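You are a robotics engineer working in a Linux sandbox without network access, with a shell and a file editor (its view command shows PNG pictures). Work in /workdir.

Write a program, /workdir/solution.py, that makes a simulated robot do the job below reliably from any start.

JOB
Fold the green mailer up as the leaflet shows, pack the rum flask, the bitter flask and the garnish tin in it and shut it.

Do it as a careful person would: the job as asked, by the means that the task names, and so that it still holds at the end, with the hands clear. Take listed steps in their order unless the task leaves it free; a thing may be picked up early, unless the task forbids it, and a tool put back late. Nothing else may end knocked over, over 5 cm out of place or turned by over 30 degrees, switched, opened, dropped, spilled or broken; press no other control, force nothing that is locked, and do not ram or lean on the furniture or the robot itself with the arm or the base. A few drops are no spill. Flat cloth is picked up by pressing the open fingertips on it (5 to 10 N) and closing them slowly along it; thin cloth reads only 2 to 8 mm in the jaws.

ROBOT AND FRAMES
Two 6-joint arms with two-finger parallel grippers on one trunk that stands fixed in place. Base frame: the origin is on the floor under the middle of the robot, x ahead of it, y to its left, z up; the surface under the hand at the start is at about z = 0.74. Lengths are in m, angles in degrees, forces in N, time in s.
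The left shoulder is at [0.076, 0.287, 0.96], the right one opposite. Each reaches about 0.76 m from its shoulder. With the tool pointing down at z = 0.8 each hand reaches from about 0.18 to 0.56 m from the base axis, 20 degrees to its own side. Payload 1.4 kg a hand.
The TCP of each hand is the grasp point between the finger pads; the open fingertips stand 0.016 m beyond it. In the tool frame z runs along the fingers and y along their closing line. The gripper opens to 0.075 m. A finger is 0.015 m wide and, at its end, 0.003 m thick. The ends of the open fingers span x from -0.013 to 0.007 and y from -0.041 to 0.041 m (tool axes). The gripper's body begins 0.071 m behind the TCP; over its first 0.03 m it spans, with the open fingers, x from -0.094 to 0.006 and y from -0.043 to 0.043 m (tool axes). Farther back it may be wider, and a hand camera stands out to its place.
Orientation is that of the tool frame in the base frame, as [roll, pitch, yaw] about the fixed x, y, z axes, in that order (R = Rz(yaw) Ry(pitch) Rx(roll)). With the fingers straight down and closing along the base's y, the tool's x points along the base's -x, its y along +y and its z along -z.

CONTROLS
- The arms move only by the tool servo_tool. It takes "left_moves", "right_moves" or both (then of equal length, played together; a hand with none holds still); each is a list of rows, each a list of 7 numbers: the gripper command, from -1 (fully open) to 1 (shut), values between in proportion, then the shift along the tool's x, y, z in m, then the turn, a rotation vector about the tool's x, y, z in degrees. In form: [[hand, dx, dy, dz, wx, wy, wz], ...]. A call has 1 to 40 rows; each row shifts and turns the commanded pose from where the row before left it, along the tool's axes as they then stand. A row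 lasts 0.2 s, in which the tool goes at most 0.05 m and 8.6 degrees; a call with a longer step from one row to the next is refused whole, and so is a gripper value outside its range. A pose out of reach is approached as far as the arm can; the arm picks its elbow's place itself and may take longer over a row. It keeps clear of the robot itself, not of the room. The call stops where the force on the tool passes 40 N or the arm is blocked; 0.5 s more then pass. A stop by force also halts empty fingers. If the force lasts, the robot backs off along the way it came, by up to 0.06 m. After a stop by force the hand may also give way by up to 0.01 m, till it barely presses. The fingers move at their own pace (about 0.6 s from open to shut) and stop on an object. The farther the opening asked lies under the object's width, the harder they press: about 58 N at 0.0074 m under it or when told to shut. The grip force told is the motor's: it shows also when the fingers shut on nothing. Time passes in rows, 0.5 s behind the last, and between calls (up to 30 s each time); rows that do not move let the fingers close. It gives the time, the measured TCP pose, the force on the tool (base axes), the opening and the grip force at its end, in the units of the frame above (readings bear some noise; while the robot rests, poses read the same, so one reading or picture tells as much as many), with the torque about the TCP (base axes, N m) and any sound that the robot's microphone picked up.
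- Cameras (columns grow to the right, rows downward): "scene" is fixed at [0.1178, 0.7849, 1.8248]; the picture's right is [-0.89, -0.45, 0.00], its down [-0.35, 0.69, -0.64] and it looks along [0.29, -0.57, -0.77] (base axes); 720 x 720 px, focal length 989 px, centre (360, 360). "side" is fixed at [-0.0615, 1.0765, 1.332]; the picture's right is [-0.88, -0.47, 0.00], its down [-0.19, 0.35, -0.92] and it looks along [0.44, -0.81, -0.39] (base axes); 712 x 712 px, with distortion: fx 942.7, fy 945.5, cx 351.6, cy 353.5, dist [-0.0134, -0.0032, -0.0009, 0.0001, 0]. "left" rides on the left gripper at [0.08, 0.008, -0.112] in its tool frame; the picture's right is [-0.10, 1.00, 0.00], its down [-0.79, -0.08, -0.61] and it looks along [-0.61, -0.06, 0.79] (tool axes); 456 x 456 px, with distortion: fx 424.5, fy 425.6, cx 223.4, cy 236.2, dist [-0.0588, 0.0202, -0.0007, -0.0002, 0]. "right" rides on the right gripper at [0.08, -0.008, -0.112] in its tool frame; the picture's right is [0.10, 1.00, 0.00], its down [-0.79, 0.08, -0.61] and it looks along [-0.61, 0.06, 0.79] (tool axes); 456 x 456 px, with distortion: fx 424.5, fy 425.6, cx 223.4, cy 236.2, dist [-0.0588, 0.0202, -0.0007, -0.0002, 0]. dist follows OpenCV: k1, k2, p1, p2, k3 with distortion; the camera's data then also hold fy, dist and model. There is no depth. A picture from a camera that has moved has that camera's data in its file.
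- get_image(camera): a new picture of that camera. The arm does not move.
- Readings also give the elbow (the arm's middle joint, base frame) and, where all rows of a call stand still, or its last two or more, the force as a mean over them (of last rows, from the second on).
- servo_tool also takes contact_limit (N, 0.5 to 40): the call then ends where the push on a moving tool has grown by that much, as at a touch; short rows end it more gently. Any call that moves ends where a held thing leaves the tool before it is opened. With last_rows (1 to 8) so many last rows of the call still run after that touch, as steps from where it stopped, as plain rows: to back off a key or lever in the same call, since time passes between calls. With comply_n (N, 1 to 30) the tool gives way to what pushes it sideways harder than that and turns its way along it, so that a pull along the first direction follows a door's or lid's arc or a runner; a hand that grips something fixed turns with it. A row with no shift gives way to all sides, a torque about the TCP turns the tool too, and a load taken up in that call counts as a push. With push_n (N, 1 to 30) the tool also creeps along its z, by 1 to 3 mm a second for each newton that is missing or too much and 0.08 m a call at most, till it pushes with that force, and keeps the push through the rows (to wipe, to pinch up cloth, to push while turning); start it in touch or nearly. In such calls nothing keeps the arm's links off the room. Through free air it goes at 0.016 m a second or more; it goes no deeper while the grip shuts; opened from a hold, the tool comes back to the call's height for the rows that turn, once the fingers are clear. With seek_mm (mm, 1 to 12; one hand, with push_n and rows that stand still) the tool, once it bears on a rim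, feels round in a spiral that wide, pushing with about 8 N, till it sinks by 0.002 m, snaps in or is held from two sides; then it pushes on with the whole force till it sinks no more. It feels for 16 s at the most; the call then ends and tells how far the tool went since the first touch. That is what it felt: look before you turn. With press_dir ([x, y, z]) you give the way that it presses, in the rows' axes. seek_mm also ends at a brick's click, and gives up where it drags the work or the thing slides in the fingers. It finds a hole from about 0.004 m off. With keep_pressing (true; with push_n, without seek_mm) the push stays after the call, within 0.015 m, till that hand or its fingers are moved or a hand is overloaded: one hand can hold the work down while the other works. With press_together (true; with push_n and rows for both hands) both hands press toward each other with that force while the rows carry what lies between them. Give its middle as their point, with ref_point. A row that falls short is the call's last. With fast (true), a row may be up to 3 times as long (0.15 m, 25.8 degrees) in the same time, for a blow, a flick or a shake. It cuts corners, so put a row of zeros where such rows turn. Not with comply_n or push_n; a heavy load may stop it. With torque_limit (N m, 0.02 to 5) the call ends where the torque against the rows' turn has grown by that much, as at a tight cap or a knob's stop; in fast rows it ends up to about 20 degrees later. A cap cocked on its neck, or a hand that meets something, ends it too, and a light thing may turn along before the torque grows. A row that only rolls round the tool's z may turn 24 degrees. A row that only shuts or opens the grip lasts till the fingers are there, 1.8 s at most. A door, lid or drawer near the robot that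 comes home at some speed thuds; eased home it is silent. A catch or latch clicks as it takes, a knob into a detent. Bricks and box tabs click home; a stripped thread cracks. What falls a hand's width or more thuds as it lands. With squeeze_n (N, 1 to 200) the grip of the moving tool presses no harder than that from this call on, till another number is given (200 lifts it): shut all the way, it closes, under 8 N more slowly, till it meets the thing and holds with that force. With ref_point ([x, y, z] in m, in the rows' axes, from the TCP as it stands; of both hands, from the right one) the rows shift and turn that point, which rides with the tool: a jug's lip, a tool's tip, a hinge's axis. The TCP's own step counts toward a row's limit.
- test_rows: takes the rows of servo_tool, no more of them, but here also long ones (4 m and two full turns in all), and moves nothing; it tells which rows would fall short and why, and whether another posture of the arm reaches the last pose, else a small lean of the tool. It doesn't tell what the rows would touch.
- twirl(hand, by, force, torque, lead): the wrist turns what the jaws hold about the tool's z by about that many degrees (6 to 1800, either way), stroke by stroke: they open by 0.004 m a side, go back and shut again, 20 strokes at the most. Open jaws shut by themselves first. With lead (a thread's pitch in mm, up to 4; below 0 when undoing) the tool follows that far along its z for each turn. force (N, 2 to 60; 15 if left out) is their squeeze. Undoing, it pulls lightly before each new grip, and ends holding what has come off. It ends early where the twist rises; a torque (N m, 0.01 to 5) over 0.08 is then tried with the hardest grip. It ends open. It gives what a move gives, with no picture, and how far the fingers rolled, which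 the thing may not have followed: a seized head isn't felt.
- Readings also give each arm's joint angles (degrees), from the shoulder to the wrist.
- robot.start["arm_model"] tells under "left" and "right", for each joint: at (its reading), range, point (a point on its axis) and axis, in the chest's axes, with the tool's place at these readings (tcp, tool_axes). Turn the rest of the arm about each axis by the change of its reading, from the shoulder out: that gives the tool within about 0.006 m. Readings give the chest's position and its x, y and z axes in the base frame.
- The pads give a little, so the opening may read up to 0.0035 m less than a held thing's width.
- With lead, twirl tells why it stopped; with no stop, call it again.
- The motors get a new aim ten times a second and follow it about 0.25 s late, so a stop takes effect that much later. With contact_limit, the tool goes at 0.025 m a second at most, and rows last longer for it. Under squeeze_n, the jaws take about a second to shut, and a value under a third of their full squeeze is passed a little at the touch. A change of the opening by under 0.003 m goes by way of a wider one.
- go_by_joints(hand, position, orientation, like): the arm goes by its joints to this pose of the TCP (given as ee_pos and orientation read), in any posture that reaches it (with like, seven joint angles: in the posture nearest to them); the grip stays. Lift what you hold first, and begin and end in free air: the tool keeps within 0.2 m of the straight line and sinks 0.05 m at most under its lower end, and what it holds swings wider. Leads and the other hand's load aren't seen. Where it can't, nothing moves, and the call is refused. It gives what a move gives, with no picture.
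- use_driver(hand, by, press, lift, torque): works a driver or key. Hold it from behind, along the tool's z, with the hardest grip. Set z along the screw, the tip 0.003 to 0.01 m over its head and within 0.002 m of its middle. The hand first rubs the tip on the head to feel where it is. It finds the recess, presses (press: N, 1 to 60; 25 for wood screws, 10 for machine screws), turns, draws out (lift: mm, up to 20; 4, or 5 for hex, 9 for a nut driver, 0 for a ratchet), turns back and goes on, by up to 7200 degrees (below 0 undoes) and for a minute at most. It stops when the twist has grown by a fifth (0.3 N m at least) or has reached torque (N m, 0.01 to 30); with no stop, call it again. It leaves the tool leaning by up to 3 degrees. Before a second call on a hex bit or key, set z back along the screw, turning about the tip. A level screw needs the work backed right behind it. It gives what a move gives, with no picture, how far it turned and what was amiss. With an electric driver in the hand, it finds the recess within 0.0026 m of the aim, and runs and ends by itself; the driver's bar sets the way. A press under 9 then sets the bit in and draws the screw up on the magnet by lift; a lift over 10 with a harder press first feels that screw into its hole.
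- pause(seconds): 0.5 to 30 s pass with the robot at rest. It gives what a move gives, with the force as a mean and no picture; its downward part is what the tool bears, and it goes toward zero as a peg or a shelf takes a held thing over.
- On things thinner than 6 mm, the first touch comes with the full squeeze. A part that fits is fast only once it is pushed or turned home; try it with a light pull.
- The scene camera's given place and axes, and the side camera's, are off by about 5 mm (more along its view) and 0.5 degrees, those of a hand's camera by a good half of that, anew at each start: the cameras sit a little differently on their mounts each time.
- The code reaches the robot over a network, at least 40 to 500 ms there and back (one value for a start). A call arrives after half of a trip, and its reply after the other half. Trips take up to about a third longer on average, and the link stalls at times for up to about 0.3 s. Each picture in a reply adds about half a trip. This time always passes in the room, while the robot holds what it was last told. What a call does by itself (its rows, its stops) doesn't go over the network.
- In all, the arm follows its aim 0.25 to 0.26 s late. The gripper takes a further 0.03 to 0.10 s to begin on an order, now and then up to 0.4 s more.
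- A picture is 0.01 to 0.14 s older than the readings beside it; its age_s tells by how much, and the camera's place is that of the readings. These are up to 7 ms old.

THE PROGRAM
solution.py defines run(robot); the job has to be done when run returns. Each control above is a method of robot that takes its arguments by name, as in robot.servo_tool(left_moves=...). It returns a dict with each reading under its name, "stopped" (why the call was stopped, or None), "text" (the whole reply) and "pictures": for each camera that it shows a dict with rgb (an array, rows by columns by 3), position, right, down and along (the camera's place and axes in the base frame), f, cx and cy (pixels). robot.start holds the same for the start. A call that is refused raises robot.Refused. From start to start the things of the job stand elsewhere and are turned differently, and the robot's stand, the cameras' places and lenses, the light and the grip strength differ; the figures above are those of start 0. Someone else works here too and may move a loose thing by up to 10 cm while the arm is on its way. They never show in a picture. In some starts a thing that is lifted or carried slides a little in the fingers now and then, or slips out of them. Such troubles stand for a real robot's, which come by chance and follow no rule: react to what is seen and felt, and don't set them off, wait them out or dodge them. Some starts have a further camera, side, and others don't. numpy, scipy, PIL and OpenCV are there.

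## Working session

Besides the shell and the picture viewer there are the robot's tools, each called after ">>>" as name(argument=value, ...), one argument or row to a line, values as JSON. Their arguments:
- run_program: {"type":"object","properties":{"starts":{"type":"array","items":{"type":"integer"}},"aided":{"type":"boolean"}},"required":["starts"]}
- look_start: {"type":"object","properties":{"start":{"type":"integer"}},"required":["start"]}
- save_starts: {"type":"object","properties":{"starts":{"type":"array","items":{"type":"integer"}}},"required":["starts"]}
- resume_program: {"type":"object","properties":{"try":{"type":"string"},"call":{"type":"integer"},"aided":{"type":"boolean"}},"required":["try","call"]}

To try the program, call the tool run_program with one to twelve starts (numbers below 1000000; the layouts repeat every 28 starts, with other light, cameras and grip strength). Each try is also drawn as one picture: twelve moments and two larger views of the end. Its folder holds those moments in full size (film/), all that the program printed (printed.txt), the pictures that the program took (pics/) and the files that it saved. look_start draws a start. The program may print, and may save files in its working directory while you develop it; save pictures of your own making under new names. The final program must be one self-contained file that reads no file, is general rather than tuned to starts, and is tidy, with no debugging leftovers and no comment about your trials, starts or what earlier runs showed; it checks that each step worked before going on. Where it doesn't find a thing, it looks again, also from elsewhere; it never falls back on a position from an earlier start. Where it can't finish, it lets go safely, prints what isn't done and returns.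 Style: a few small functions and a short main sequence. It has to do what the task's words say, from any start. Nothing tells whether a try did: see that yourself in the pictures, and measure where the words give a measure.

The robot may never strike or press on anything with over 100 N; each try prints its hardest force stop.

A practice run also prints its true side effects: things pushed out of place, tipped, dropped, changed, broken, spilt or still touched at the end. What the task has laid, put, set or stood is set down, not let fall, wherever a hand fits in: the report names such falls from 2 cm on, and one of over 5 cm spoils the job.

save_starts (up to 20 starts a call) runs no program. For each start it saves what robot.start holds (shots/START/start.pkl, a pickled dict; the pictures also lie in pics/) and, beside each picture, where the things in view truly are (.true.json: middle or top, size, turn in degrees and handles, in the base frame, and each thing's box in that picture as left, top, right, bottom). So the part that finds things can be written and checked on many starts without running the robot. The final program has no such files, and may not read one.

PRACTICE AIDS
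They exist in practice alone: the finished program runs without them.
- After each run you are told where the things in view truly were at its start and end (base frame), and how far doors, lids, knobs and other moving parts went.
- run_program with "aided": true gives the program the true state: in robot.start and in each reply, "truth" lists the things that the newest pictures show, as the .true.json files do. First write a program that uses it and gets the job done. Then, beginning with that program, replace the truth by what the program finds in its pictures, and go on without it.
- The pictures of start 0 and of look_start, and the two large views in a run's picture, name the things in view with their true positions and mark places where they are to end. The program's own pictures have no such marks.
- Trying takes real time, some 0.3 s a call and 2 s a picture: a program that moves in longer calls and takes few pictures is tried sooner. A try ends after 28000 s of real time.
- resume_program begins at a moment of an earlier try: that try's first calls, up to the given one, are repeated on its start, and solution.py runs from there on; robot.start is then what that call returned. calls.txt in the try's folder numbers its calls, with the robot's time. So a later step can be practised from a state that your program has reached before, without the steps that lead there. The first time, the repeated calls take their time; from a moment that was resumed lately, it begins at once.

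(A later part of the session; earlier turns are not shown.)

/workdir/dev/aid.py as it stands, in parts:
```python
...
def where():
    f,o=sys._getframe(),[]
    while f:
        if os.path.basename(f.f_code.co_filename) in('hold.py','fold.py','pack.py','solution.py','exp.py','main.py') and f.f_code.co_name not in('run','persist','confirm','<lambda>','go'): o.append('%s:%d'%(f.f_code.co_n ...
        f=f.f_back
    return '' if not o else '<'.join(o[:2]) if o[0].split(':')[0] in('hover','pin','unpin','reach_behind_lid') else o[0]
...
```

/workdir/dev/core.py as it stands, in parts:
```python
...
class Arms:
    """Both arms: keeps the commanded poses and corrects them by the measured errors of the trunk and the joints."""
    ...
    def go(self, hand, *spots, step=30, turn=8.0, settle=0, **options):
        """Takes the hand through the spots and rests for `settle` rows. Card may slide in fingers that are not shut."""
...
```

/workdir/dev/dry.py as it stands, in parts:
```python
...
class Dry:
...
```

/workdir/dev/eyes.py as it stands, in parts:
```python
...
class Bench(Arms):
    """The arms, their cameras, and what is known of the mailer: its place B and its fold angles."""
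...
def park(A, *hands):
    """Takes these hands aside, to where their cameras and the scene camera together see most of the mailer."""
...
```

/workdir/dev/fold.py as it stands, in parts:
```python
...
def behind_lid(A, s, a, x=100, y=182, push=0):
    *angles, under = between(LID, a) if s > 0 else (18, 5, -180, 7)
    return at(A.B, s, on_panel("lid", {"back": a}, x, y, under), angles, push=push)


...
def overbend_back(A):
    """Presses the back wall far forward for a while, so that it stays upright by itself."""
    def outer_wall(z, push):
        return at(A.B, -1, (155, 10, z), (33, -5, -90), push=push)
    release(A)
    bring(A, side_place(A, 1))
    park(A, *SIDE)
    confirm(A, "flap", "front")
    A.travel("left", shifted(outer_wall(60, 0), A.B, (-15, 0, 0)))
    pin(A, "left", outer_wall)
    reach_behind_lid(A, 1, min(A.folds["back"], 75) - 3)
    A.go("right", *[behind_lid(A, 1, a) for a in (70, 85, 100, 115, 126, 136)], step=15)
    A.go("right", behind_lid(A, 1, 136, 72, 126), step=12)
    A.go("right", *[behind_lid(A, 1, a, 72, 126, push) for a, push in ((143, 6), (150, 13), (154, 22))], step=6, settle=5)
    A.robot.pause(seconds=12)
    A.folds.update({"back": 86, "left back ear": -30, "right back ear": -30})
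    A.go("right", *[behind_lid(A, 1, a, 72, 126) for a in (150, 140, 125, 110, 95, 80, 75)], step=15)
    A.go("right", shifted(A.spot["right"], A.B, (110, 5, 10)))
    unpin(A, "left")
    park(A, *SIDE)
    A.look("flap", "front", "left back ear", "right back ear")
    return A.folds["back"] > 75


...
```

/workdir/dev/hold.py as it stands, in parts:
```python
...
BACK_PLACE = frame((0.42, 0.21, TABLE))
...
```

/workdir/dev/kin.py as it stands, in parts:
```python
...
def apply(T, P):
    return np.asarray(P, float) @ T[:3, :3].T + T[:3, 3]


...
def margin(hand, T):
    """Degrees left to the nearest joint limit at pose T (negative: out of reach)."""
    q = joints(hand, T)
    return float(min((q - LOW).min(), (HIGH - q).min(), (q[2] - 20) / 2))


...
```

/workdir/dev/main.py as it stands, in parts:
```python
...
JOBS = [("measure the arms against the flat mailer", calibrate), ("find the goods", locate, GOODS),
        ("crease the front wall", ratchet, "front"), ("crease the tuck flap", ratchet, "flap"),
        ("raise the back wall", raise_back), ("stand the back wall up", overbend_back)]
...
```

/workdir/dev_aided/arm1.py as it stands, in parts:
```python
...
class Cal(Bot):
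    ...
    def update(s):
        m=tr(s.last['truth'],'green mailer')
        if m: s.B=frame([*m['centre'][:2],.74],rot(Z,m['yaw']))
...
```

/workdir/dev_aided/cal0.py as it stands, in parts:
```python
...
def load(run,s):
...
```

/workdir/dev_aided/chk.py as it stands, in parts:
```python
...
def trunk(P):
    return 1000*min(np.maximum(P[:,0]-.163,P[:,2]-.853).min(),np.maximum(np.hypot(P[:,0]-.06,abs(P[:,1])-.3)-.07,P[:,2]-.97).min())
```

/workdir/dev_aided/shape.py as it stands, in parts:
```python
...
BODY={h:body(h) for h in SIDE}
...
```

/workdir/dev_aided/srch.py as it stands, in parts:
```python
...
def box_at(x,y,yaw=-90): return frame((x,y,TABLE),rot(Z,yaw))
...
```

>>> run_program(
  starts=[0],
  aided=true,
)

```text
start 0: the program ran to its end; ended at 3 s after 5 calls; force stops 0; side effects: none; picture: runs/065_start0/film.png
truly, at the start (base frame, m): green mailer middle [0.439, 0.19, 0.741], turned -125.0 degrees; rum flask middle [0.498, -0.172, 0.76], turned 4.0 degrees; green mailer inside top [0.442, 0.188, 0.743], turned -125.0 degrees; bitter flask middle [0.59, -0.165, 0.76], turned 0.0 degrees; garnish tin middle [0.682, -0.159, 0.759], turned 7.0 degrees; green mailer right inner wall middle [0.326, 0.027, 0.741], turned to 0.0 degrees (shut 90.0, open 0.0); green mailer right front ear middle [0.299, 0.141, 0.741], turned to -0.0 degrees (shut 90.0, open 0.0); green mailer right wall top middle [0.345, 0.055, 0.741], turned to 0.0 degrees (shut 90.0, open 0.0); green mailer right back ear middle [0.442, 0.043, 0.741], turned to 0.0 degrees (shut 90.0, open 0.0); green mailer right outer wall middle [0.365, 0.084, 0.741], turned to -0.0 degrees (shut 90.0, open 0.0); green mailer right lid wing middle [0.52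, 0.0, 0.741], turned to 0.0 degrees (shut 90.0, open 0.0); goods board middle [0.59, -0.165, 0.745], turned -86.0 degrees; green mailer front wall middle [0.367, 0.24, 0.741], turned to 0.0 degrees (shut 90.0, open 0.0); green mailer back wall middle [0.511, 0.14, 0.741], turned to -0.0 degrees (shut 90.0, open 0.0); green mailer lid middle [0.582, 0.091, 0.741], turned to -0.0 degrees (shut 90.0, open 0.0); green mailer left front ear middle [0.436, 0.338, 0.741], turned to -0.0 degrees (shut 90.0, open 0.0)
truly, at the end (base frame, m): green mailer middle [0.439, 0.19, 0.741], turned -125.0 degrees; rum flask middle [0.498, -0.172, 0.76], turned 4.0 degrees; green mailer inside top [0.442, 0.188, 0.743], turned -125.0 degrees; bitter flask middle [0.59, -0.165, 0.76], turned 0.0 degrees; garnish tin middle [0.682, -0.159, 0.759], turned 7.0 degrees; green mailer right inner wall middle [0.326, 0.027, 0.741], turned to 0.0 degrees (shut 90.0, open 0.0); green mailer right front ear middle [0.299, 0.141, 0.741], turned to -0.0 degrees (shut 90.0, open 0.0); green mailer right wall top middle [0.345, 0.055, 0.741], turned to 0.0 degrees (shut 90.0, open 0.0); green mailer right back ear middle [0.442, 0.043, 0.741], turned to 0.0 degrees (shut 90.0, open 0.0); green mailer right outer wall middle [0.365, 0.084, 0.741], turned to -0.0 degrees (shut 90.0, open 0.0); green mailer right lid wing middle [0.52, 0.0, 0.741], turned to 0.0 degrees (shut 90.0, open 0.0); goods board middle [0.59, -0.165, 0.745], turned -86.0 degrees; green mailer front wall middle [0.367, 0.24, 0.741], turned to 0.0 degrees (shut 90.0, open 0.0); green mailer back wall middle [0.511, 0.14, 0.741], turned to -0.0 degrees (shut 90.0, open 0.0); green mailer lid middle [0.582, 0.091, 0.741], turned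 to -0.0 degrees (shut 90.0, open 0.0); green mailer left front ear middle [0.436, 0.338, 0.741], turned to -0.0 degrees (shut 90.0, open 0.0)
truly, parts that move: green mailer right inner wall turns from 90 (shut) to 0 (open) degrees: 0 at the start, 0 to 0 on the way, 0 at the end; green mailer right front ear turns from 90 (shut) to 0 (open) degrees: -0 at the start, -0 to -0 on the way, -0 at the end; green mailer right wall top turns from 90 (shut) to 0 (open) degrees: 0 at the start, 0 to 0 on the way, 0 at the end; green mailer right back ear turns from 90 (shut) to 0 (open) degrees: 0 at the start, 0 to 0 on the way, 0 at the end; green mailer right outer wall turns from 90 (shut) to 0 (open) degrees: -0 at the start, -0 to -0 on the way, -0 at the end; green mailer right lid wing turns from 90 (shut) to 0 (open) degrees: 0 at the start, 0 to 0 on the way, 0 at the end; green mailer front wall turns from 90 (shut) to 0 (open) degrees: 0 at the start, 0 to 0 on the way, 0 at the end; green mailer back wall turns from 90 (shut) to 0 (open) degrees: -0 at the start, -0 to -0 on the way, -0 at the end
['stopped', 'text', 'clock', 'left_ee_pos', 'left_orientation', 'left_wrist_force', 'left_torque', 'left_gripper_width', 'left_finger_force', 'left_joint angles', 'left_elbow', 'right_ee_pos', 'right_orientation', 'right_wrist_force', 'right_torque', 'right_gripper_width', 'right_finger_force', 'right_joint angles', 'right_elbow', "left joints allow a turn about the tool's z of", 'chest position', 'chest axes', 'truth', 'pictures']
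clock: 0.9
left_ee_pos: [0.2391, 0.1118, 1.0224]
left_orientation: [-179.6, -0.2, 179.8]
left_wrist_force: [2.7, -2.1, 1.7]
left_torque: [0.01, 0.0, 0.0]
left_gripper_width: 0.075
left_finger_force: 0.0
left_joint angles: [39.9, 4.8, 0.0, 89.9, 85.1, 89.6, 39.7]
left_elbow: [0.0943, 0.2737, 1.2245]
right_ee_pos: [0.3602, -0.1596, 0.9529]
right_orientation: [179.9, -0.3, -179.9]
right_wrist_force: [-0.4, 0.2, -0.6]
right_torque: [0.03, 0.01, -0.02]
right_gripper_width: 0.0746
right_finger_force: 0.1
right_joint angles: [22.1, 22.4, 0.0, 83.8, 74.0, 89.8, 22.0]
right_elbow: [0.1715, -0.2545, 1.2023]
left joints allow a turn about the tool's z of: [170.0, -80.0]
chest position: [-0.0001, -0.0001, 0.96]
chest axes: [[1.0, 0.0, 0.0], [0.0, 1.0, 0.0], [0.0, 0.0, 1.0]]
['stopped', 'text', 'every row is in reach', 'truth', 'pictures']
every row is in reach
left hand would fall short: row 1 (row 1: the arm would meet the robot's body; short by 0.734 m and 0.0 degrees; no clear posture reaches the last pose from here)
0.8999999999999999 clock: 3.3
left_ee_pos: [0.2389, 0.1121, 1.0223]
left_orientation: [-179.6, -0.3, 179.8]
left_wrist_force: [0.5, 0.7, 0.9]
left_torque: [-0.02, 0.02, -0.04]
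left_gripper_width: 0.075
left_finger_force: 0.0
left_joint angles: [39.9, 4.9, 0.0, 89.9, 85.2, 89.5, 39.7]
left_elbow: [0.0943, 0.2737, 1.2245]
right_ee_pos: [0.3602, -0.1596, 0.9529]
right_orientation: [179.9, -0.3, -179.9]
right_wrist_force: [-0.8, -0.5, 0.4]
right_torque: [-0.01, 0.01, 0.0]
right_gripper_width: 0.0746
right_finger_force
```

```bash
cd /workdir; awk '/== stage 6/,0' runs/064_start1/log.txt | cut -c1-170 | sed -n '1,34p' | sed 's/stopped in row.*held thing.*/LEFT/'; echo; awk '/== stage 9/,0' runs/064_start13/log.txt | cut -c1-330 | sed -n '1,20p'; awk '/== stage 9/,0' runs/064_start13/log.txt | grep "look" | cut -c1-150
```

```text
== stage 6 fold the right back ear in call 235 t 528
#236 pinch:92 l[-46 -86 77]e[-1 -1 -1]F[-2 4 -1]w46.9 
  look pinch:93 v3 n621 sh0.93 err[-1.4 -1.5 0.4] fr:51>51(1)/50 bk:95>95(1)/96 lid:2>2(1)/2
#240 pinch:96 l[-46 -86 53]e[-1 -1 0]F[1 0 1]w46.9 
#241 pinch:97 l[-46 -84 24]e[-1 1 0]F[0 1 1]w46.9 
#242 pinch:98 l[-45 -82 24]e[0 3 1]F[-1 1 2]w25.9 fr=53 LEFT
#243 pinch:98 l[-45 -82 24]e[0 2 1]F[-1 1 3]w25.9 
#244 pinch:100 l[-46 -78 26]e[-1 4 -1]F[0 0 2]w19.3 fr=63 LEFT
#245 pinch:100 l[-47 -79 25]e[-2 3 -2]F[1 0 3]w19.7 
#246 pinch:101 l[-47 -58 34]e[-2 0 -4]F[0 1 0]w3.4 fr=83 bk=87 box[-2 3 3|-3 0 1] LEFT
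#247 pinch:101 l[-49 -58 34]e[-4 0 -4]F[1 2 0]w3.4 box[-2 3 3|-3 0 1] 
#248 pinch:102 l[-49 -58 34]e[-4 0 -4]F[1 2 0]w3.4 box[-2 3 3|-3 0 1] 
#249 pinch:108 l[-50 -60 28]e[-5 -3 -6]F[1 -1 1]w3.6 box[-3 2 0|0 0 1] 
#250 pinch:108 l[-50 -60 25]e[-5 -3 -3]F[-1 1 10]w3.6 fr=86 box[-3 2 0|0 0 1] 
#251 pinch:111 l[-49 -60 26]e[-4 -3 -2]F[0 0 7]w3.6 box[-3 2 0|0 0 1] 
  look pinch:112 v3 n532 sh0.93 err[-1.0 -0.8 0.2] bk:95>88(1)/87 lid:2>-1(1)/0
#255 fold_ear:126 r[142 104 90]e[1 1 3]F[0 0 2]w0.0 
#256 fold_ear:127 r[123 95 28]e[3 2 1]F[2 -3 2]w0.0 rbkE=-31 
#257 fold_ear:128 r[55 42 28]e[0 -1 0]F[4 -1 1]w0.0 bk=90 rbkE=3 
#258 fold_ear:130 r[119 21 32]e[1 -1 2]F[-2 3 -2]w0.0 
#259 fold_ear:131 r[141 22 90]e[-2 0 1]F[-5 5 -3]w0.0 
#260 fold_ear:132 r[564 -132 185]e[-1 2 0]F[2 0 1]w75.0 
  look fold_ear:133 v3 n514 sh0.97 err[-0.5 0.1 0.2] bk:88>91(1)/90 lid:-1>-1(1)/0 rbkE:90>3(1)/?
#264 fold_ear:126 r[157 85 91]e[1 2 3]F[-4 7 -2]w0.2 
#265 fold_ear:127 r[136 72 29]e[0 -1 1]F[-4 8 -2]w0.2 
#266 fold_ear:128 r[56 42 28]e[1 0 0]F[3 -2 1]w0.2 
#267 fold_ear:130 r[120 22 29]e[2 2 1]F[2 -2 1]w0.2 
#268 fold_ear:131 r[144 23 87]e[1 3 0]F[-3 4 -2]w0.2 
#269 fold_ear:132 r[564 -134 186]e[0 1 0]F[1 1 1]w74.9 
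  look fold_ear:133 v3 n508 sh0.97 err[-0.2 0.4 0.2] bk:91>91(1)/90 lid:-1>-1(1)/0 rbkE:90>3(1)/?
#273 fold_ear:126 r[157 85 93]e[2 2 4]F[-2 6 -1]w0.0 
#274 fold_ear:127 r[136 73 30]e[0 0 2]F[1 -1 1]w0.0 
#275 fold_ear:128 r[57 42 28]e[2 0 1]F[2 -1 0]w0.0 
#276 fold_ear:130 r[119 20 28]e[1 0 1]F[0 -1 0]w0.0 

== stage 9 roll the right wall call 313 t 629
#314 roll_side:160 r[251 -10 68]e[1 0 -2]F[0 2 2]w0.0 box[14 19 0|0 0 -2] 
#315 roll_side:161 r[244 -11 10]e[1 -1 -2]F[2 -4 5]w0.0 box[14 19 0|0 0 -2] 
#316 roll_side:162 l[-46 -56 38]e[-1 0 0]F[1 0 -1]w2.1 fr=83 louter=2 box[13 23 14|-4 -5 -1] 
#317 roll_side:163 r[210 -10 9]e[2 0 -1]F[2 1 3]w0.0 box[12 23 13|-5 -4 -1] 
#318 roll_side:164 l[-45 -56 21]e[-2 0 -1]F[-1 -2 11]w2.1 fr=87 louter=1 router=8 rtop=5 rinner=4 box[12 24 0|0 0 -1] 
#319 roll_side:166 r[84 -9 104]e[5 1 -4]F[9 -5 0]w0.0 rfrE=90 router=90 rtop=12 rinner=10 box[12 24 0|0 0 -1] 
#320 roll_side:169 r[94 0 90]e[-3 0 2]F[-3 1 1]w61.9 rtop=33 rinner=12 box[12 24 0|0 0 -1] 
#321 roll_side:169 r[72 1 55]e[-1 0 2]F[4 -3 1]w69.8 rtop=79 box[12 24 0|0 0 -1] 
#322 roll_side:169 r[73 0 19]e[-4 4 3]F[-5 4 1]w54.9 rtop=99 rinner=36 box[12 24 0|0 0 -1] 
#323 roll_side:169 r[86 -5 11]e[-3 3 3]F[-3 2 1]w30.1 rtop=91 rinner=72 box[12 24 0|0 0 -1] 
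#324 latch:181 r[98 -7 13]e[3 0 -4]F[1 -3 -5]w15.2 rtop=72 rinner=103 box[19 21 0|0 0 -2] 
#325 latch:182 r[98 -7 14]e[3 0 -3]F[-11 6 -2]w15.5 box[19 21 0|0 0 -2] 
#326 latch:183 r[99 -7 11]e[4 0 3]F[2 -3 6]w15.5 box[19 21 0|0 0 -2] 
#327 latch:185 r[99 -8 11]e[4 -1 3]F[-2 1 1]w30.3 box[19 21 0|0 0 -2] 
#328 latch:181 r[100 -7 12]e[5 0 -5]F[0 -2 -3]w14.4 rinner=104 box[21 20 0|0 0 -2] 
#329 latch:182 r[100 -8 13]e[5 -1 -4]F[-5 2 -3]w14.9 box[21 20 0|0 0 -2] 
#330 latch:183 r[101 -8 11]e[6 -1 3]F[1 -3 5]w14.9 box[21 20 0|0 0 -2] 
#331 latch:185 r[101 -8 11]e[6 -1 3]F[-1 0 1]w29.8 box[21 20 0|0 0 -2] 
#332 latch:187 r[95 -50 79]e[0 0 -3]F[-2 1 -2]w29.8 box[21 20 0|0 0 -2] 
  look roll_side:172 v3 n536 sh0.84 err[-13.4 -18.9 2.1] bk:87>86(1)/87 lid:1>2(1)/0 router:90>52(2)/? !rinner:90>90(1)/62
  look  v3 n873 sh0.72 err[-9.8 -18.0 1.9] fr:88>50(1)/51 bk:86>86(1)/? lid:2>0(1)/0 flap:-4>-1(1)/-2
  look pinch:93 v3 n630 sh0.89 err[-10.2 -21.7 2.0] fr:50>51(1)/51 bk:86>86(1)/85 lid:0>-0(1)/0 !rinner:90>90(2)/63
  look pinch:112 v3 n563 sh0.87 err[-11.4 -20.5 2.2] bk:86>86(1)/85 lid:-0>-1(1)/0 !rinner:90>90(2)/60
  look release:125 v3 n633 sh0.69 err[-12.4 -21.3 1.6] fr:85>54(1)/51 bk:86>85(1)/85 lid:-1>-0(1)/0
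  look pinch:93 v3 n641 sh0.84 err[-13.0 -20.9 1.8] fr:54>51(1)/51 bk:85>85(1)/85 lid:-0>0(1)/0
  look pinch:112 v3 n502 sh0.83 err[-14.2 -20.1 2.1] !fr:88>86(1)/83 bk:85>87(1)/85 lid:0>-3(1)/-1 !rfrE:90>90(2)/84 !rinner:90>90(2)/56
  look release:125 v3 n647 sh0.67 err[-12.3 -22.0 1.5] fr:85>55(1)/51 bk:87>86(1)/86 lid:-3>-1(1)/0 !rfrE:90>90(1)/85 !rbkE:92>92(1)/96
  look pinch:93 v3 n639 sh0.83 err[-12.5 -20.7 1.8] fr:55>51(1)/51 bk:86>86(1)/86 lid:-1>-0(1)/0 !rfrE:90>90(1)/85 !rbkE:92>92(1)/96
  look pinch:112 v3 n513 sh0.85 err[-14.0 -19.8 2.2] bk:86>86(1)/85 lid:-0>-3(1)/0 !rfrE:90>90(2)/86 !rinner:90>90(2)/54
  look release:125 v3 n657 sh0.70 err[-12.9 -22.0 1.8] fr:85>54(1)/51 bk:86>86(1)/85 lid:-3>-1(1)/0 !rbkE:92>92(1)/97
  look pinch:93 v3 n644 sh0.84 err[-12.6 -20.8 1.9] fr:54>51(1)/51 bk:86>86(1)/85 lid:-1>-0(1)/0 !rbkE:92>92(1)/97
  look pinch:112 v3 n511 sh0.83 err[-13.9 -20.0 2.1] !fr:88>86(1)/84 bk:86>86(1)/85 lid:-0>-2(1)/0 !rfrE:90>90(2)/85 !rinner:90>90(2)/54
  look release:125 v3 n648 sh0.68 err[-12.2 -22.4 1.8] fr:85>54(1)/51 bk:86>86(1)/86 lid:-2>-0(1)/0 !rfrE:90>90(1)/86 !rbkE:92>92(1)/97
  look pinch:93 v3 n635 sh0.85 err[-12.4 -20.8 1.9] fr:54>51(1)/51 bk:86>86(1)/86 lid:-0>-0(1)/0 !rfrE:90>90(1)/86 !rbkE:92>92(1)/97
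  look pinch:112 v3 n502 sh0.81 err[-13.7 -20.5 2.0] !fr:88>86(1)/83 bk:86>86(1)/84 lid:-0>-3(1)/-0 !rfrE:90>90(2)/83 !rinner:90>90(2)/55
  look release:125 v3 n649 sh0.84 err[-12.5 -20.8 2.0] fr:85>51(1)/51 bk:86>86(1)/86 lid:-3>0(1)/0 !rfrE:90>90(1)/84 !rbkE:92>92(1)/97
  look pinch:93 v3 n645 sh0.84 err[-12.4 -20.7 1.9] fr:51>51(1)/51 bk:86>86(1)/86 lid:0>-0(1)/0 !rfrE:90>90(1)/84 !rbkE:92>92(1)/97
  look pinch:112 v3 n509 sh0.83 err[-13.6 -20.5 2.1] !fr:88>86(1)/84 bk:86>87(1)/85 lid:-0>-3(1)/-0 !rfrE:90>90(2)/80 !rinner:90>90(2)/55
  look release:125 v3 n641 sh0.84 err[-12.6 -21.2 1.9] fr:85>51(1)/51 bk:87>86(1)/86 lid:-3>0(1)/0 !rfrE:90>90(1)/81 !rbkE:92>92(1)/96
```

```bash
cd /workdir; for s in 1 13 19 6 8 5 0 10 21 17 22 23; do echo $s $(head -2 runs/064_start$s/log.txt | sed 's/moved \[[^]]*\]//' | tr -s ' '); done; head -2 runs/063_start1/log.txt | tr -s ' '; ls runs/064_start1/film/ runs/063_start1/film/; awk '/== stage 5/,/== stage 6/' runs/064_start1/log.txt | cut -c1-150 | tail -16
```

```text
1 0.99 366 [10, 12] adjust [ 3.52 -24.21 7.46 -0.03 -0.69 -1.62] [-3.56 0.24 0.41 5.19 -1.21 1.03 0. 0.13 0.1 -0.68 -0.61 0.99] [ 3.11 -0.09 -0.13 -1.98 0.5 2.7 0.29 0. 0.11 -1.97 0.42 -0.55] rms 0.81
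13 0.99 427 [12, 12] adjust [ 1.88 -2.24 24.38 -0. -0.62 -0.87] [-1.24 0.02 0.05 4.79 1.64 -0.54 0.2 -0.07 -0.11 2.63 0.25 4.32] [ 1.83 0.23 -0.73 1.01 0.09 2.04 0.3 -0.23 -0.1 -0.82 -2.54 2.23] rms 0.83
19 0.98 423 [12, 12] adjust [-1.25 13.09 -2.28 0.07 -1.16 -3.02] [ 0.22 0.87 -0.3 2.79 -0.87 -1.17 -0.2 0.05 0.03 0.94 0.01 -3.59] [-0.02 1.13 -0.23 4.55 2.38 -1. -0.04 -0.01 -0.06 1.15 -5.28 -0.04] rms 0.89
6 1.0 421 [12, 12] adjust [ -0.32 -10.4 -12.03 -0.1 -1.17 -0.26] [ 0.56 0.37 0.08 1. 2.74 0.77 0.04 0.03 -0. 0.3 1.3 -3.23] [ 0.67 0.39 0.11 0.41 0.59 -1.22 0.05 0.01 -0. -0.54 -2.33 3.13] rms 0.79
8 0.97 348 [12, 12] adjust [-1.59 1.73 18.37 -0.21 -0.35 -2.34] [ 0.99 -0.48 -0.04 0.43 0.42 3.38 -0.14 0.28 0.07 2.53 -1.4 0.38] [-2.25 0. 0.43 3.65 -0.68 4.24 -0.07 -0.32 -0.17 0.66 0.61 -2.88] rms 1.3
5 1.0 270 [11, 12] adjust [-1.68 2.29 20.01 0.21 -0.59 -1.72] [ 0.68 0. -0.55 -2.42 -1.53 -1.51 -0.31 -0.13 -0.01 -2.31 -1.19 -1.15] [-2.13 0.23 -0.47 1.33 -1.03 0.73 0.09 0.15 0.13 0.01 -0.3 2.99] rms 1.07
0 0.98 431 [11, 11] adjust [ 2.85 -14.87 -8.09 0.26 -0.91 0.06] [-3.13 0.85 0.53 4.2 -0.57 -0.82 -0.22 -0.03 0.06 -2.19 -1.56 2.71] [ 2.3 0.25 -0.06 -2.69 -0.6 -0.05 0.26 -0.17 -0.07 -2.57 0.71 2.22] rms 0.94
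10 0.97 442 [12, 12] adjust [ 1.35 -15.35 -2.33 -0.07 -0.99 -2.49] [-1.91 0.12 0.34 0.88 -1.25 -4.1 -0.01 -0. 0.03 1.69 -0.4 1.85] [ 1.13 0.18 0.04 -2.67 -1.02 0.41 -0.22 -0.37 -0.31 1.24 0.84 -1.55] rms 1.05
21 1.0 424 [12, 12] adjust [ 0.56 -2.32 -8.47 0.06 -0.37 0.12] [-0.61 -0.27 0.28 1.65 0.73 2.02 0. -0.07 -0.01 -3.47 -0.58 2.93] [ 0.95 -0.4 -0.06 0.57 0.88 0.5 0.1 -0.25 -0.17 -0.1 -1.23 -5.17] rms 0.89
17 1.0 430 [12, 12] adjust [-0.63 2.57 -7.04 -0.09 -0.62 -0.84] [ 0.06 0.39 -0.49 1.53 1.7 3.21 0.19 -0.15 -0.15 -1.1 0.14 -1.25] [-0.64 -0.24 0.44 0.29 -1.62 -3.49 -0.06 -0.1 -0.11 -1.41 3.07 -0.35] rms 0.81
22 1.0 425 [12, 12] adjust [ 0.39 -11.26 -0.79 -0.05 -1.01 -0.28] [-0.46 0.56 -0.16 -1.17 -0.05 1.23 -0.18 0.19 0.07 1.63 1.47 -2.96] [-0.65 -0.01 0.75 -1.57 -2.07 0.88 0.42 -0.05 0.04 -2.04 -0.75 -5.9 ] rms 0.86
23 0.99 425 [12, 12] adjust [-2.8 13.83 9.49 0.18 -0.6 -0.7 ] [ 2.83 0.21 -0.42 -2.32 1.11 -0.33 -0.27 -0.13 -0.15 2.06 0.73 -5.69] [-3.02 0.49 -0.45 4.2 -0.43 1.53 -0.13 0.05 0.03 1.31 0.26 2.17] rms 1.31
moved [ 0. 0. 0. 0. -0.1 0. ] 0.99 366 [10, 12]
adjust [ 3.46 -24.33 7.7 -0.06 -0.73 -1.9 ] [-3.56 0.21 0.39 5.23 -1.19 0.93 0.01 0.17 0.13 -0.77 -0.41 1.18] [ 3.13 -0.01 -0.27 -1.92 0.51 2.82 0.31 0.01 0.11 -1.87 0.36 -0.83] rms 0.8
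runs/063_start1/film/:
00_0s.png
01_37s.png
02_103s.png
03_152s.png
04_199s.png
05_250s.png
06_338s.png
07_425s.png
08_504s.png
09_553s.png
10_619s.png
11_688s.png

runs/064_start1/film/:
00_0s.png
01_37s.png
02_105s.png
03_154s.png
04_217s.png
05_281s.png
06_373s.png
07_447s.png
08_522s.png
09_592s.png
10_657s.png
11_726s.png
#217 pin:180<overbend_back:99 l[-156 9 14]e[-1 -1 0]F[3 -5 2]w0.0 
#218 pin:181<overbend_back:99 l[-156 9 4]e[-1 -1 4]F[3 -5 6]w0.0 
#219 pin:182<overbend_back:99 l[-158 9 0]e[-3 -1 -3]F[-3 5 18]w0.0 
#220 reach_behind_lid:86<overbend_back:100 r[203 151 95]e[1 1 -1]F[-2 8 -2]w0.0 box[1 -3 0|0 0 0] 
#221 reach_behind_lid:87<overbend_back:100 r[101 155 81]e[1 1 -1]F[6 -9 3]w0.0 bk=53 rwing=2 
#222 overbend_back:101 r[99 -28 94]e[-1 4 3]F[-4 7 0]w0.0 lid=4 rwing=4 box[1 -3 0|0 0 0] 
#223 overbend_back:102 r[70 12 57]e[-2 3 5]F[-4 7 -1]w0.0 bk=131 rwing=2 box[1 -3 0|0 0 0] 
#224 overbend_back:103 r[71 2 26]e[-1 6 -8]F[4 1 21]w0.0 bk=148 lbkE=-26 rbkE=-26 box[1 -3 0|-1 0 0] 
#226 overbend_back:106 r[71 87 66]e[-1 1 1]F[1 -3 2]w0.0 bk=96 lid=2 lbkE=-35 rbkE=-33 box[1 -3 0|0 0 0] 
#227 overbend_back:107 r[181 89 74]e[-1 -1 -2]F[3 -10 2]w0.0 box[1 -3 0|0 0 0] 
#228 unpin:186<overbend_back:108 l[-155 9 5]e[0 -1 2]F[-4 5 2]w0.0 box[2 -3 0|0 0 0] 
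#229 unpin:187<overbend_back:108 l[-154 10 47]e[1 0 -1]F[1 0 -2]w0.0 box[2 -3 0|0 0 0] 
#230 overbend_back:109 l[-269 -354 186]e[1 0 2]F[0 0 0]w74.8 box[1 -3 0|0 0 0] 
#231 overbend_back:109 r[562 -120 186]e[-3 2 1]F[1 2 0]w75.0 box[2 -3 0|1 0 0] 
  look overbend_back:110 v3 n915 sh0.94 err[-0.8 2.4 0.0] fr:52>51(1)/50 bk:86>95(1)/? lid:1>2(1)/? flap:-8>-1(1)/? lbkE:-30>-34(2)/? rbkE:-30>-32(1)/
== stage 6 fold the right back ear in call 235 t 528
```

```bash
cd /workdir; awk '/== stage 14/,0' runs/064_start6/log.txt | grep -v "pinch\|release\|bring" | cut -c1-150 | sed -n '1,32p'; echo; awk '/== stage 14/,0' runs/064_start21/log.txt | grep -v "pinch\|release\|bring\|get_clear" | grep -B3 "SHORT" | cut -c1-290 | head -9;  awk '/== stage 14/,0' runs/064_start8/log.txt | grep -B6 "has moved" | cut -c1-150
```

```text
== stage 14 pack the goods call 406 t 814
#434 pack:105 l[-348 55 186]e[-1 -1 2]F[2 -3 -1]w74.9 
spot -55 0.56 [ 0.335 -0.357  0.75 ] -0.6
spot 55 0.65 [ 0.418 -0.397  0.75 ] -0.65
spot 0 0.81 [ 0.504 -0.43   0.75 ] -0.88
  look pack:113 v3 n922 sh0.90 err[0.4 1.8 0.1] bk:89>90(0)/88 lid:1>-1(1)/0 !flap:-7>-6(1)/-2
#440 fetch:74 r[445 -312 86]e[0 0 -1]F[-1 -1 1]w74.9 
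spot -55 0.54 [ 0.337 -0.355  0.75 ] -0.17
#442 fetch:76 r[429 -287 45]e[1 2 0]F[0 0 2]w63.7 
#443 fetch:77 r[420 -277 15]e[0 0 1]F[-2 -3 9]w63.6 
#444 fetch:78 r[420 -276 15]e[1 2 1]F[-1 -2 6]w41.7 
#445 fetch:79 r[433 -296 68]e[0 1 -2]F[0 1 -2]w41.7 
#446 stow:90 r[200 -21 94]e[0 -1 -1]F[1 -5 0]w41.7 
#447 stow:91 r[-53 7 26]e[2 -1 -1]F[-4 5 -2]w41.7 
#448 stow:92 r[-54 8 13]e[1 0 1]F[1 -3 2]w41.7 
#449 stow:95 r[-57 11 15]e[-2 3 3]F[1 -1 2]w46.7 
#450 stow:98 r[201 -19 98]e[1 1 -2]F[-1 1 1]w48.9 
#451 pack:118 r[331 -275 185]e[0 2 -1]F[1 2 2]w74.6 
spot 55 0.69 [ 0.418 -0.397  0.75 ] -0.68
spot 0 0.82 [ 0.505 -0.43   0.75 ] -0.9
  look pack:113 v3 n905 sh0.90 err[1.3 1.5 0.2] bk:90>90(0)/88 lid:-1>-1(1)/0 !flap:-7>-7(1)/-2
#457 fetch:74 r[519 -261 86]e[0 0 -1]F[-1 -1 1]w74.6 
spot 55 0.56 [ 0.42  -0.395  0.75 ] -0.06
While trying to pack the goods: the bitter flask has moved.
#459 get_clear:20 l[-350 52 187]e[0 0 1]F[0 -2 -1]w74.9 
#460 get_clear:21 l[-366 53 275]e[0 0 2]F[-1 -1 -2]w74.9 
#461 get_clear:20 r[518 -261 85]e[0 0 0]F[-1 -1 0]w74.6 
#462 get_clear:21 r[535 -283 165]e[0 2 -1]F[-5 -1 -1]w74.6 
#463  l[-349 53 186]e[-2 0 2]F[2 -3 -2]w74.9 
#464  r[331 -275 184]e[1 1 -1]F[2 2 1]w74.6 
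  look  v3 n907 sh0.90 err[0.9 1.8 0.2] fr:90>91(1)/? bk:90>90(0)/88 lid:-1>-1(1)/0 flap:-7>-5(1)/-2
spot 55 0.69 [ 0.418 -0.397  0.75 ] -0.68

  look pack:113 v3 n995 sh0.90 err[0.1 3.0 0.1]
#154 fetch:74 r[433 -142 86]e[2 0 -1]F[-4 -3 0]w75.0 box[0 -3 0|0 0 0] 
spot 0 0.75 [ 0.483 -0.238  0.75 ] -1.03
#156 fetch:76 r[425 -140 83]e[39 -24 38]F[-1 -1 0]w75.0 box[0 -3 0|0 0 0] RIGHT HAND OUT OF REACH, APPROACHED AS FAR AS THE ARM CAN: ROW 3 (ROW 3: JOINT 6 AT ITS END (1 IS AT THE SHOULDER); SHORT BY 0.002 M AND 6.0 DEGREES) 
--
  look pack:113 v3 n1004 sh0.89 err[-0.3 3.1 0.1]
#171 fetch:74 r[431 -142 88]e[0 0 1]F[-2 -3 1]w75.0 box[0 -3 0|0 0 0] 
spot 0 0.75 [ 0.483 -0.238  0.75 ] -0.96
#173 fetch:76 r[424 -140 84]e[37 -24 39]F[-2 -3 0]w75.0 box[0 -3 0|0 0 0] RIGHT HAND OUT OF REACH, APPROACHED AS FAR AS THE ARM CAN: ROW 3 (ROW 3: JOINT 6 AT ITS END (1 IS AT THE SHOULDER); SHORT BY 0.002 M AND 6.0 DEGREES) 
spot -55 0.7 [ 0.65  -0.306  0.75 ] 0.37
spot 55 0.81 [ 0.563 -0.28   0.75 ] 0.52
spot 0 0.85 [ 0.47  -0.261  0.75 ] -0.65
  look pack:113 v2 n608 sh0.87 err[0.3 2.7 1.3] bk:87>87(1)/? lid:4>4(1)/? !lwing:0>4(1)/20 !router:98>95(1)/90
#427 fetch:74 r[573 -22 99]e[3 13 5]F[-4 -4 1]w75.2 box[0 -3 0|0 0 -1] 
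spot -55 0.09 [ 0.627 -0.33   0.75 ] -0.0
While trying to pack the goods: the rum flask has moved.
```

```bash
cd /workdir; awk '/== stage 15/,0' runs/064_start8/log.txt | cut -c1-170 | sed 's/stopped in row.*held thing.*/LEFT/' | sed -n '9,32p'; awk '/== stage 5/,/== stage 6/' runs/064_start8/log.txt | grep "overbend" | cut -c1-220 | tail -12; grep "SHORT" runs/064_start13/log.txt | cut -c1-300
```

```text
#494 pinch:102 l[-51 -60 35]e[-6 -2 -4]F[2 2 4]w2.3 box[-2 -3 0|0 0 -1] 
#495 pinch:108 l[-51 -61 33]e[-6 -3 -2]F[-9 0 24]w2.3 box[-2 -3 0|0 0 -1] 
#496 pinch:111 l[-50 -61 33]e[-5 -3 -1]F[-10 -2 17]w2.3 box[-2 -3 0|0 0 0] 
  look pinch:112 v3 n402 sh0.83 err[1.7 2.1 1.2] bk:87>87(1)/85 lid:4>4(2)/6 !lbkE:100>100(1)/90 !lwing:0>2(1)/20
#500 fold_wing:205 r[192 43 145]e[0 1 3]F[-3 -10 -1]w0.0 
#501 fold_wing:206 r[129 82 123]e[2 0 2]F[1 9 -1]w0.0 
#502 fold_wing:207 r[52 86 161]e[6 17 38]F[8 -3 14]w0.0 bk=90 flap=9 rwing=-3 
#503 fold_wing:209 r[100 27 134]e[-2 4 9]F[0 -3 1]w0.0 lwing=16 rwing=9 rtop=92 
#504 fold_wing:210 r[152 13 137]e[0 0 2]F[-1 -7 1]w0.0 rwing=-0 
#505 fold_wing:211 r[317 -302 186]e[0 0 1]F[2 1 1]w74.9 lid=12 
  look fold_wing:212 v3 n429 sh0.67 err[2.3 -1.7 -0.9] bk:87>91(1)/91 lid:4>7(1)/12 flap:0>9(2)/? !lbkE:100>100(1)/90 !lwing:0>-1(1)/16 rwing:92>11(2)/?
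#509 fold_wing:205 r[193 42 140]e[1 0 -1]F[-1 -3 -1]w0.0 
#510 fold_wing:206 r[128 79 120]e[0 -3 -2]F[1 12 0]w0.0 
#511 fold_wing:207 r[52 84 156]e[6 15 32]F[9 -3 13]w0.0 lid=14 flap=0 box[-2 3 0|0 0 2] 
#512 fold_wing:209 r[101 27 133]e[-1 5 8]F[-1 -4 1]w0.0 rwing=16 box[-2 2 0|0 0 2] 
#513 fold_wing:210 r[153 13 135]e[1 1 0]F[1 3 -3]w0.0 rwing=8 box[-2 3 0|0 0 2] 
#514 fold_wing:211 r[325 -288 186]e[-1 0 1]F[0 1 0]w74.9 
  look fold_wing:212 v3 n346 sh0.77 err[2.8 -1.9 -1.3] bk:91>92(1)/91 lid:7>12(1)/13 flap:9>3(5)/? !lbkE:100>100(2)/90 !lwing:0>-1(1)/15 rwing:92>12(2)/?
#518 fold_wing:205 r[194 46 148]e[2 4 6]F[-1 -8 0]w0.0 box[-3 2 0|0 0 2] 
#519 fold_wing:206 r[128 82 124]e[1 0 2]F[-1 -2 -1]w0.0 box[-3 2 0|0 0 2] 
#520 fold_wing:207 r[51 82 155]e[5 14 31]F[8 -2 12]w0.0 flap=-2 rwing=0 box[-3 2 0|0 0 2] 
#521 fold_wing:209 r[101 26 133]e[-1 3 8]F[-1 -3 1]w0.0 rwing=16 box[-3 2 0|0 0 2] 
#522 fold_wing:210 r[153 12 136]e[1 -1 1]F[-1 0 -2]w0.0 rwing=8 box[-3 2 0|0 0 2] 
#523 fold_wing:211 r[324 -288 186]e[-1 0 1]F[0 1 0]w74.2 box[-3 2 -1|0 0 1] 
#221 reach_behind_lid:86<overbend_back:100 r[203 151 96]e[1 1 0]F[2 -8 1]w0.0 box[-3 -2 -1|0 0 0] 
#222 reach_behind_lid:87<overbend_back:100 r[101 154 82]e[1 0 0]F[4 -10 1]w0.0 bk=54 box[-4 -2 0|0 0 0] 
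#223 overbend_back:101 r[99 -27 94]e[-1 4 3]F[-1 2 2]w0.0 lid=4 rwing=3 box[-4 -2 0|0 0 0] 
#224 overbend_back:102 r[67 8 75]e[-5 -1 22]F[7 -2 12]w0.0 lbkE=-6 rbkE=-5 box[-4 -3 0|0 0 0] 
#225 overbend_back:103 r[79 -13 29]e[7 -8 -5]F[3 -1 22]w0.0 lbkE=-32 rbkE=-32 box[-4 -3 0|0 0 0] 
#227 overbend_back:106 r[73 85 64]e[1 -1 -2]F[-3 6 -1]w0.0 bk=98 lid=13 box[-3 -3 0|0 0 0] 
#228 overbend_back:107 r[183 91 76]e[1 0 0]F[2 -9 2]w0.0 box[-3 -3 0|0 0 0] 
#229 unpin:186<overbend_back:108 l[-153 8 4]e[2 -2 1]F[-3 3 1]w0.0 box[-3 -3 0|0 0 0] 
#230 unpin:187<overbend_back:108 l[-154 9 46]e[1 -1 -2]F[-2 2 -3]w0.0 box[-3 -3 0|0 0 0] 
#231 overbend_back:109 l[-331 -355 184]e[1 -2 -1]F[-4 0 1]w74.3 fr=35 box[-3 -3 0|0 0 0] 
#232 overbend_back:109 r[503 -125 184]e[-1 -1 -1]F[-1 1 0]w75.3 box[-2 -3 0|0 0 0] 
  look overbend_back:110 v3 n896 sh0.87 err[3.8 2.8 -0.2] fr:52>35(1)/? bk:86>96(1)/? lid:1>15(1)/? flap:-4>-2(1)/? lbkE:-30>-30(2)/? rbkE:-30>-31(1)/?
#355 latch:185 r[89 -4 19]e[-6 3 11]F[-5 2 0]w29.6 rfrE=95 rbkE=95 router=3 rtop=109 rinner=69 box[12 23 0|0 0 -1] RIGHT HAND OUT OF REACH, APPROACHED AS FAR AS THE ARM CAN: ROW 1 (ROW 1: THE ARM IS STRETCHED; SHORT BY 0.0 M AND 4.0 DEGREES) 
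```

```bash
cd /workdir; cat > dev/places.py <<'E'
import sys;sys.path[:0]=['/workdir/dev','/workdir']
from dry import *
import pickle
def record():
    rec=[];go=Arms.go
    def go2(A,hand,*spots,**k):
        f=sys._getframe(1);n=f.f_code.co_name;fs=[]
        while f: fs.append(f.f_code.co_name);f=f.f_back
        if 'park' not in fs and 'bring' not in fs:
            for s in (spots[-1:] if n=='travel' else spots): rec.append((job[0],aid.where(),hand,inv(A.B)@s.pose,s.width))
        go(A,hand,*spots,**k)
    Arms.go=go2
    R=Dry(26,False);A=R.A=Bench(R);A.B=BACK_PLACE;A.look=lambda *a:None;A.folds.update(front=50,back=55);park(A,*SIDE)
    for job in JOBS[5:14]: job[1](A,*job[2:])
    Arms.go=go
    return rec
if __name__=='__main__':
    rec=record();pickle.dump(rec,open('/tmp/rec.pkl','wb'));print(len(rec))
E
python3 - <<'E'
F='dev/fold.py';s=open(F).read()
a=s[s.index('    A.go("right", *[behind_lid(A, 1, a) for a in (70'):s.index('    A.go("right", *[behind_lid(A, 1, a, 72, 126, push)')]
s=s.replace(a,'''    A.go("right", *[behind_lid(A, 1, a) for a in (70, 85, 100, 115, 126, 134, 115, 95, 78)], step=15)
    A.go("right", *[behind_lid(A, 1, a, 72, 126) for a in (75, 90, 105, 120, 136)], step=12)
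''')
open(F,'w').write(s)
E
python3 dev/places.py; cat > /tmp/d.py <<'E'
import sys;sys.path[:0]=['/workdir/dev','/workdir']
from dry import *
import pickle
rec=pickle.load(open('/tmp/rec.pkl','rb'));k=[i for i,r in enumerate(rec) if 'left back' in r[0]][0];rec=rec[:k]
body={h:shape.BODY[h][::3] for h in SIDE}
for yaw in(-100,-90,-80,-70,-60):
  for x in(.37,.39,.41):
    o=[]
    for y in(.2,.24,.27,.3):
        B=box_at(x,y,yaw);m=min((margin(h,B@T),W) for _,W,h,T,w in rec);t=min((trunk(apply(B@T,body[h])),W) for _,W,h,T,w in rec)
        n=sum(margin(h,B@T)<0 for _,W,h,T,w in rec)
        o.append('%3d %4.0f %-14s t%3.0f'%(n,max(m[0],-99),m[1][-14:],t[0]))
    print(yaw,x,' | '.join(o))
E
python3 /tmp/d.py
```

```text
Traceback (most recent call last):
  File "/workdir/dev/places.py", line 18, in <module>
    rec=record();pickle.dump(rec,open('/tmp/rec.pkl','wb'));print(len(rec))
  File "/workdir/dev/places.py", line 13, in record
    R=Dry(26,False);A=R.A=Bench(R);A.B=BACK_PLACE;A.look=lambda *a:None;A.folds.update(front=50,back=55);park(A,*SIDE)
                                                                                                         ~~~~^^^^^^^^^
  File "/workdir/dev/eyes.py", line 89, in park
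    A.travel(hand, Spot(T, 75))
    ~~~~~~~~^^^^^^^^^^^^^^^^^^^
  File "/workdir/dev/eyes.py", line 39, in travel
    self.go(hand, *way(bow), goal, step=48, turn=8.4, **options)
    ~~~~~~~^^^^^^^^^^^^^^^^^^^^^^^^^^^^^^^^^^^^^^^^^^^^^^^^^^^^^
  File "/workdir/dev/places.py", line 11, in go2
    go(A,hand,*spots,**k)
    ~~^^^^^^^^^^^^^^^^^^^
  File "/workdir/dev/core.py", line 138, in go
    self.last = self.robot.servo_tool(**{hand + "_moves": [row for _, row in rows[i:i + 40]]}, **options)
                ~~~~~~~~~~~~~~~~~~~~~^^^^^^^^^^^^^^^^^^^^^^^^^^^^^^^^^^^^^^^^^^^^^^^^^^^^^^^^^^^^^^^^^^^^
  File "/workdir/dev/dry.py", line 41, in servo_tool
    s.low('ease',5-s.ease);s.ease=0
                   ^^^^^^
AttributeError: 'Dry' object has no attribute 'ease'. Did you mean: 'pause'?
Traceback (most recent call last):
  File "/tmp/d.py", line 4, in <module>
    rec=pickle.load(open('/tmp/rec.pkl','rb'));k=[i for i,r in enumerate(rec) if 'left back' in r[0]][0];rec=rec[:k]
                    ~~~~^^^^^^^^^^^^^^^^^^^^^
FileNotFoundError: [Errno 2] No such file or directory: '/tmp/rec.pkl'
```

```bash
cd /workdir; sed -i 's/R=Dry(26,False);A=/R=Dry(26,False);R.ease=0;A=/' dev/places.py; python3 dev/places.py && python3 /tmp/d.py
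```

```text
258
-100 0.37   0    5 latch:188      t-13 |   0    0 roll_side:162  t-13 |  30   -6 roll_side:162  t-13 |  44  -12 roll_side:162  t-13
-100 0.39   0    7 latch:188      t -8 |   0    1 roll_side:162  t -8 |  36   -5 roll_side:162  t -8 |  44  -13 latch:187      t -8
-100 0.41   0   10 latch:188      t  8 |   0    2 roll_side:162  t  8 |  25   -6 latch:187      t  8 |  49  -16 erbend_back:98 t  8
-90 0.37   0   18 rbend_back:106 t -8 |   0    9 rbend_back:106 t -8 |   1   -5 rbend_back:106 t -8 |  16  -10 rbend_back:106 t -8
-90 0.39   0   11 rbend_back:106 t 11 |   1   -4 rbend_back:106 t 11 |   6   -9 rbend_back:106 t 11 |  39  -14 rbend_back:106 t 11
-90 0.41   1   -3 rbend_back:106 t 21 |   8   -9 rbend_back:106 t 21 |  37  -14 rbend_back:106 t 21 |  42  -20 rbend_back:106 t 21
-80 0.37  22  -10 fold_ear:126   t 11 |  33  -14 fold_ear:126   t 11 |  38  -19 rbend_back:106 t 11 |  48  -29 rbend_back:106 t 11
-80 0.39  32  -15 fold_ear:126   t 29 |  38  -20 fold_ear:126   t 29 |  40  -28 rbend_back:106 t 29 |  50  -38 rbend_back:106 t 29
-80 0.41  37  -25 stand_back:141 t 49 |  40  -31 fold_ear:126   t 49 |  40  -38 rbend_back:106 t 49 |  52  -47 rbend_back:106 t 49
-70 0.37  39  -64 stand_back:141 t 31 |  40  -60 stand_back:141 t 31 |  41  -58 stand_back:141 t 31 |  49  -62 fold_ear:126   t 31
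-70 0.39  41  -77 stand_back:141 t 49 |  41  -73 stand_back:141 t 49 |  41  -71 stand_back:141 t 49 |  50  -72 fold_ear:126   t 49
-70 0.41  41  -89 stand_back:141 t 66 |  41  -86 stand_back:141 t 66 |  45  -84 stand_back:141 t 66 |  55  -83 stand_back:141 t 66
-60 0.37  43  -99 stand_back:141 t -1 |  44  -99 stand_back:141 t -1 |  46  -99 stand_back:141 t -1 |  57  -99 stand_back:141 t -1
-60 0.39  45  -99 stand_back:141 t 19 |  48  -99 stand_back:141 t 19 |  49  -99 stand_back:141 t 19 |  70  -99 stand_back:141 t 19
-60 0.41  48  -99 stand_back:141 t 39 |  49  -99 stand_back:141 t 39 |  63  -99 stand_back:141 t 39 |  83  -99 stand_back:141 t 39
```

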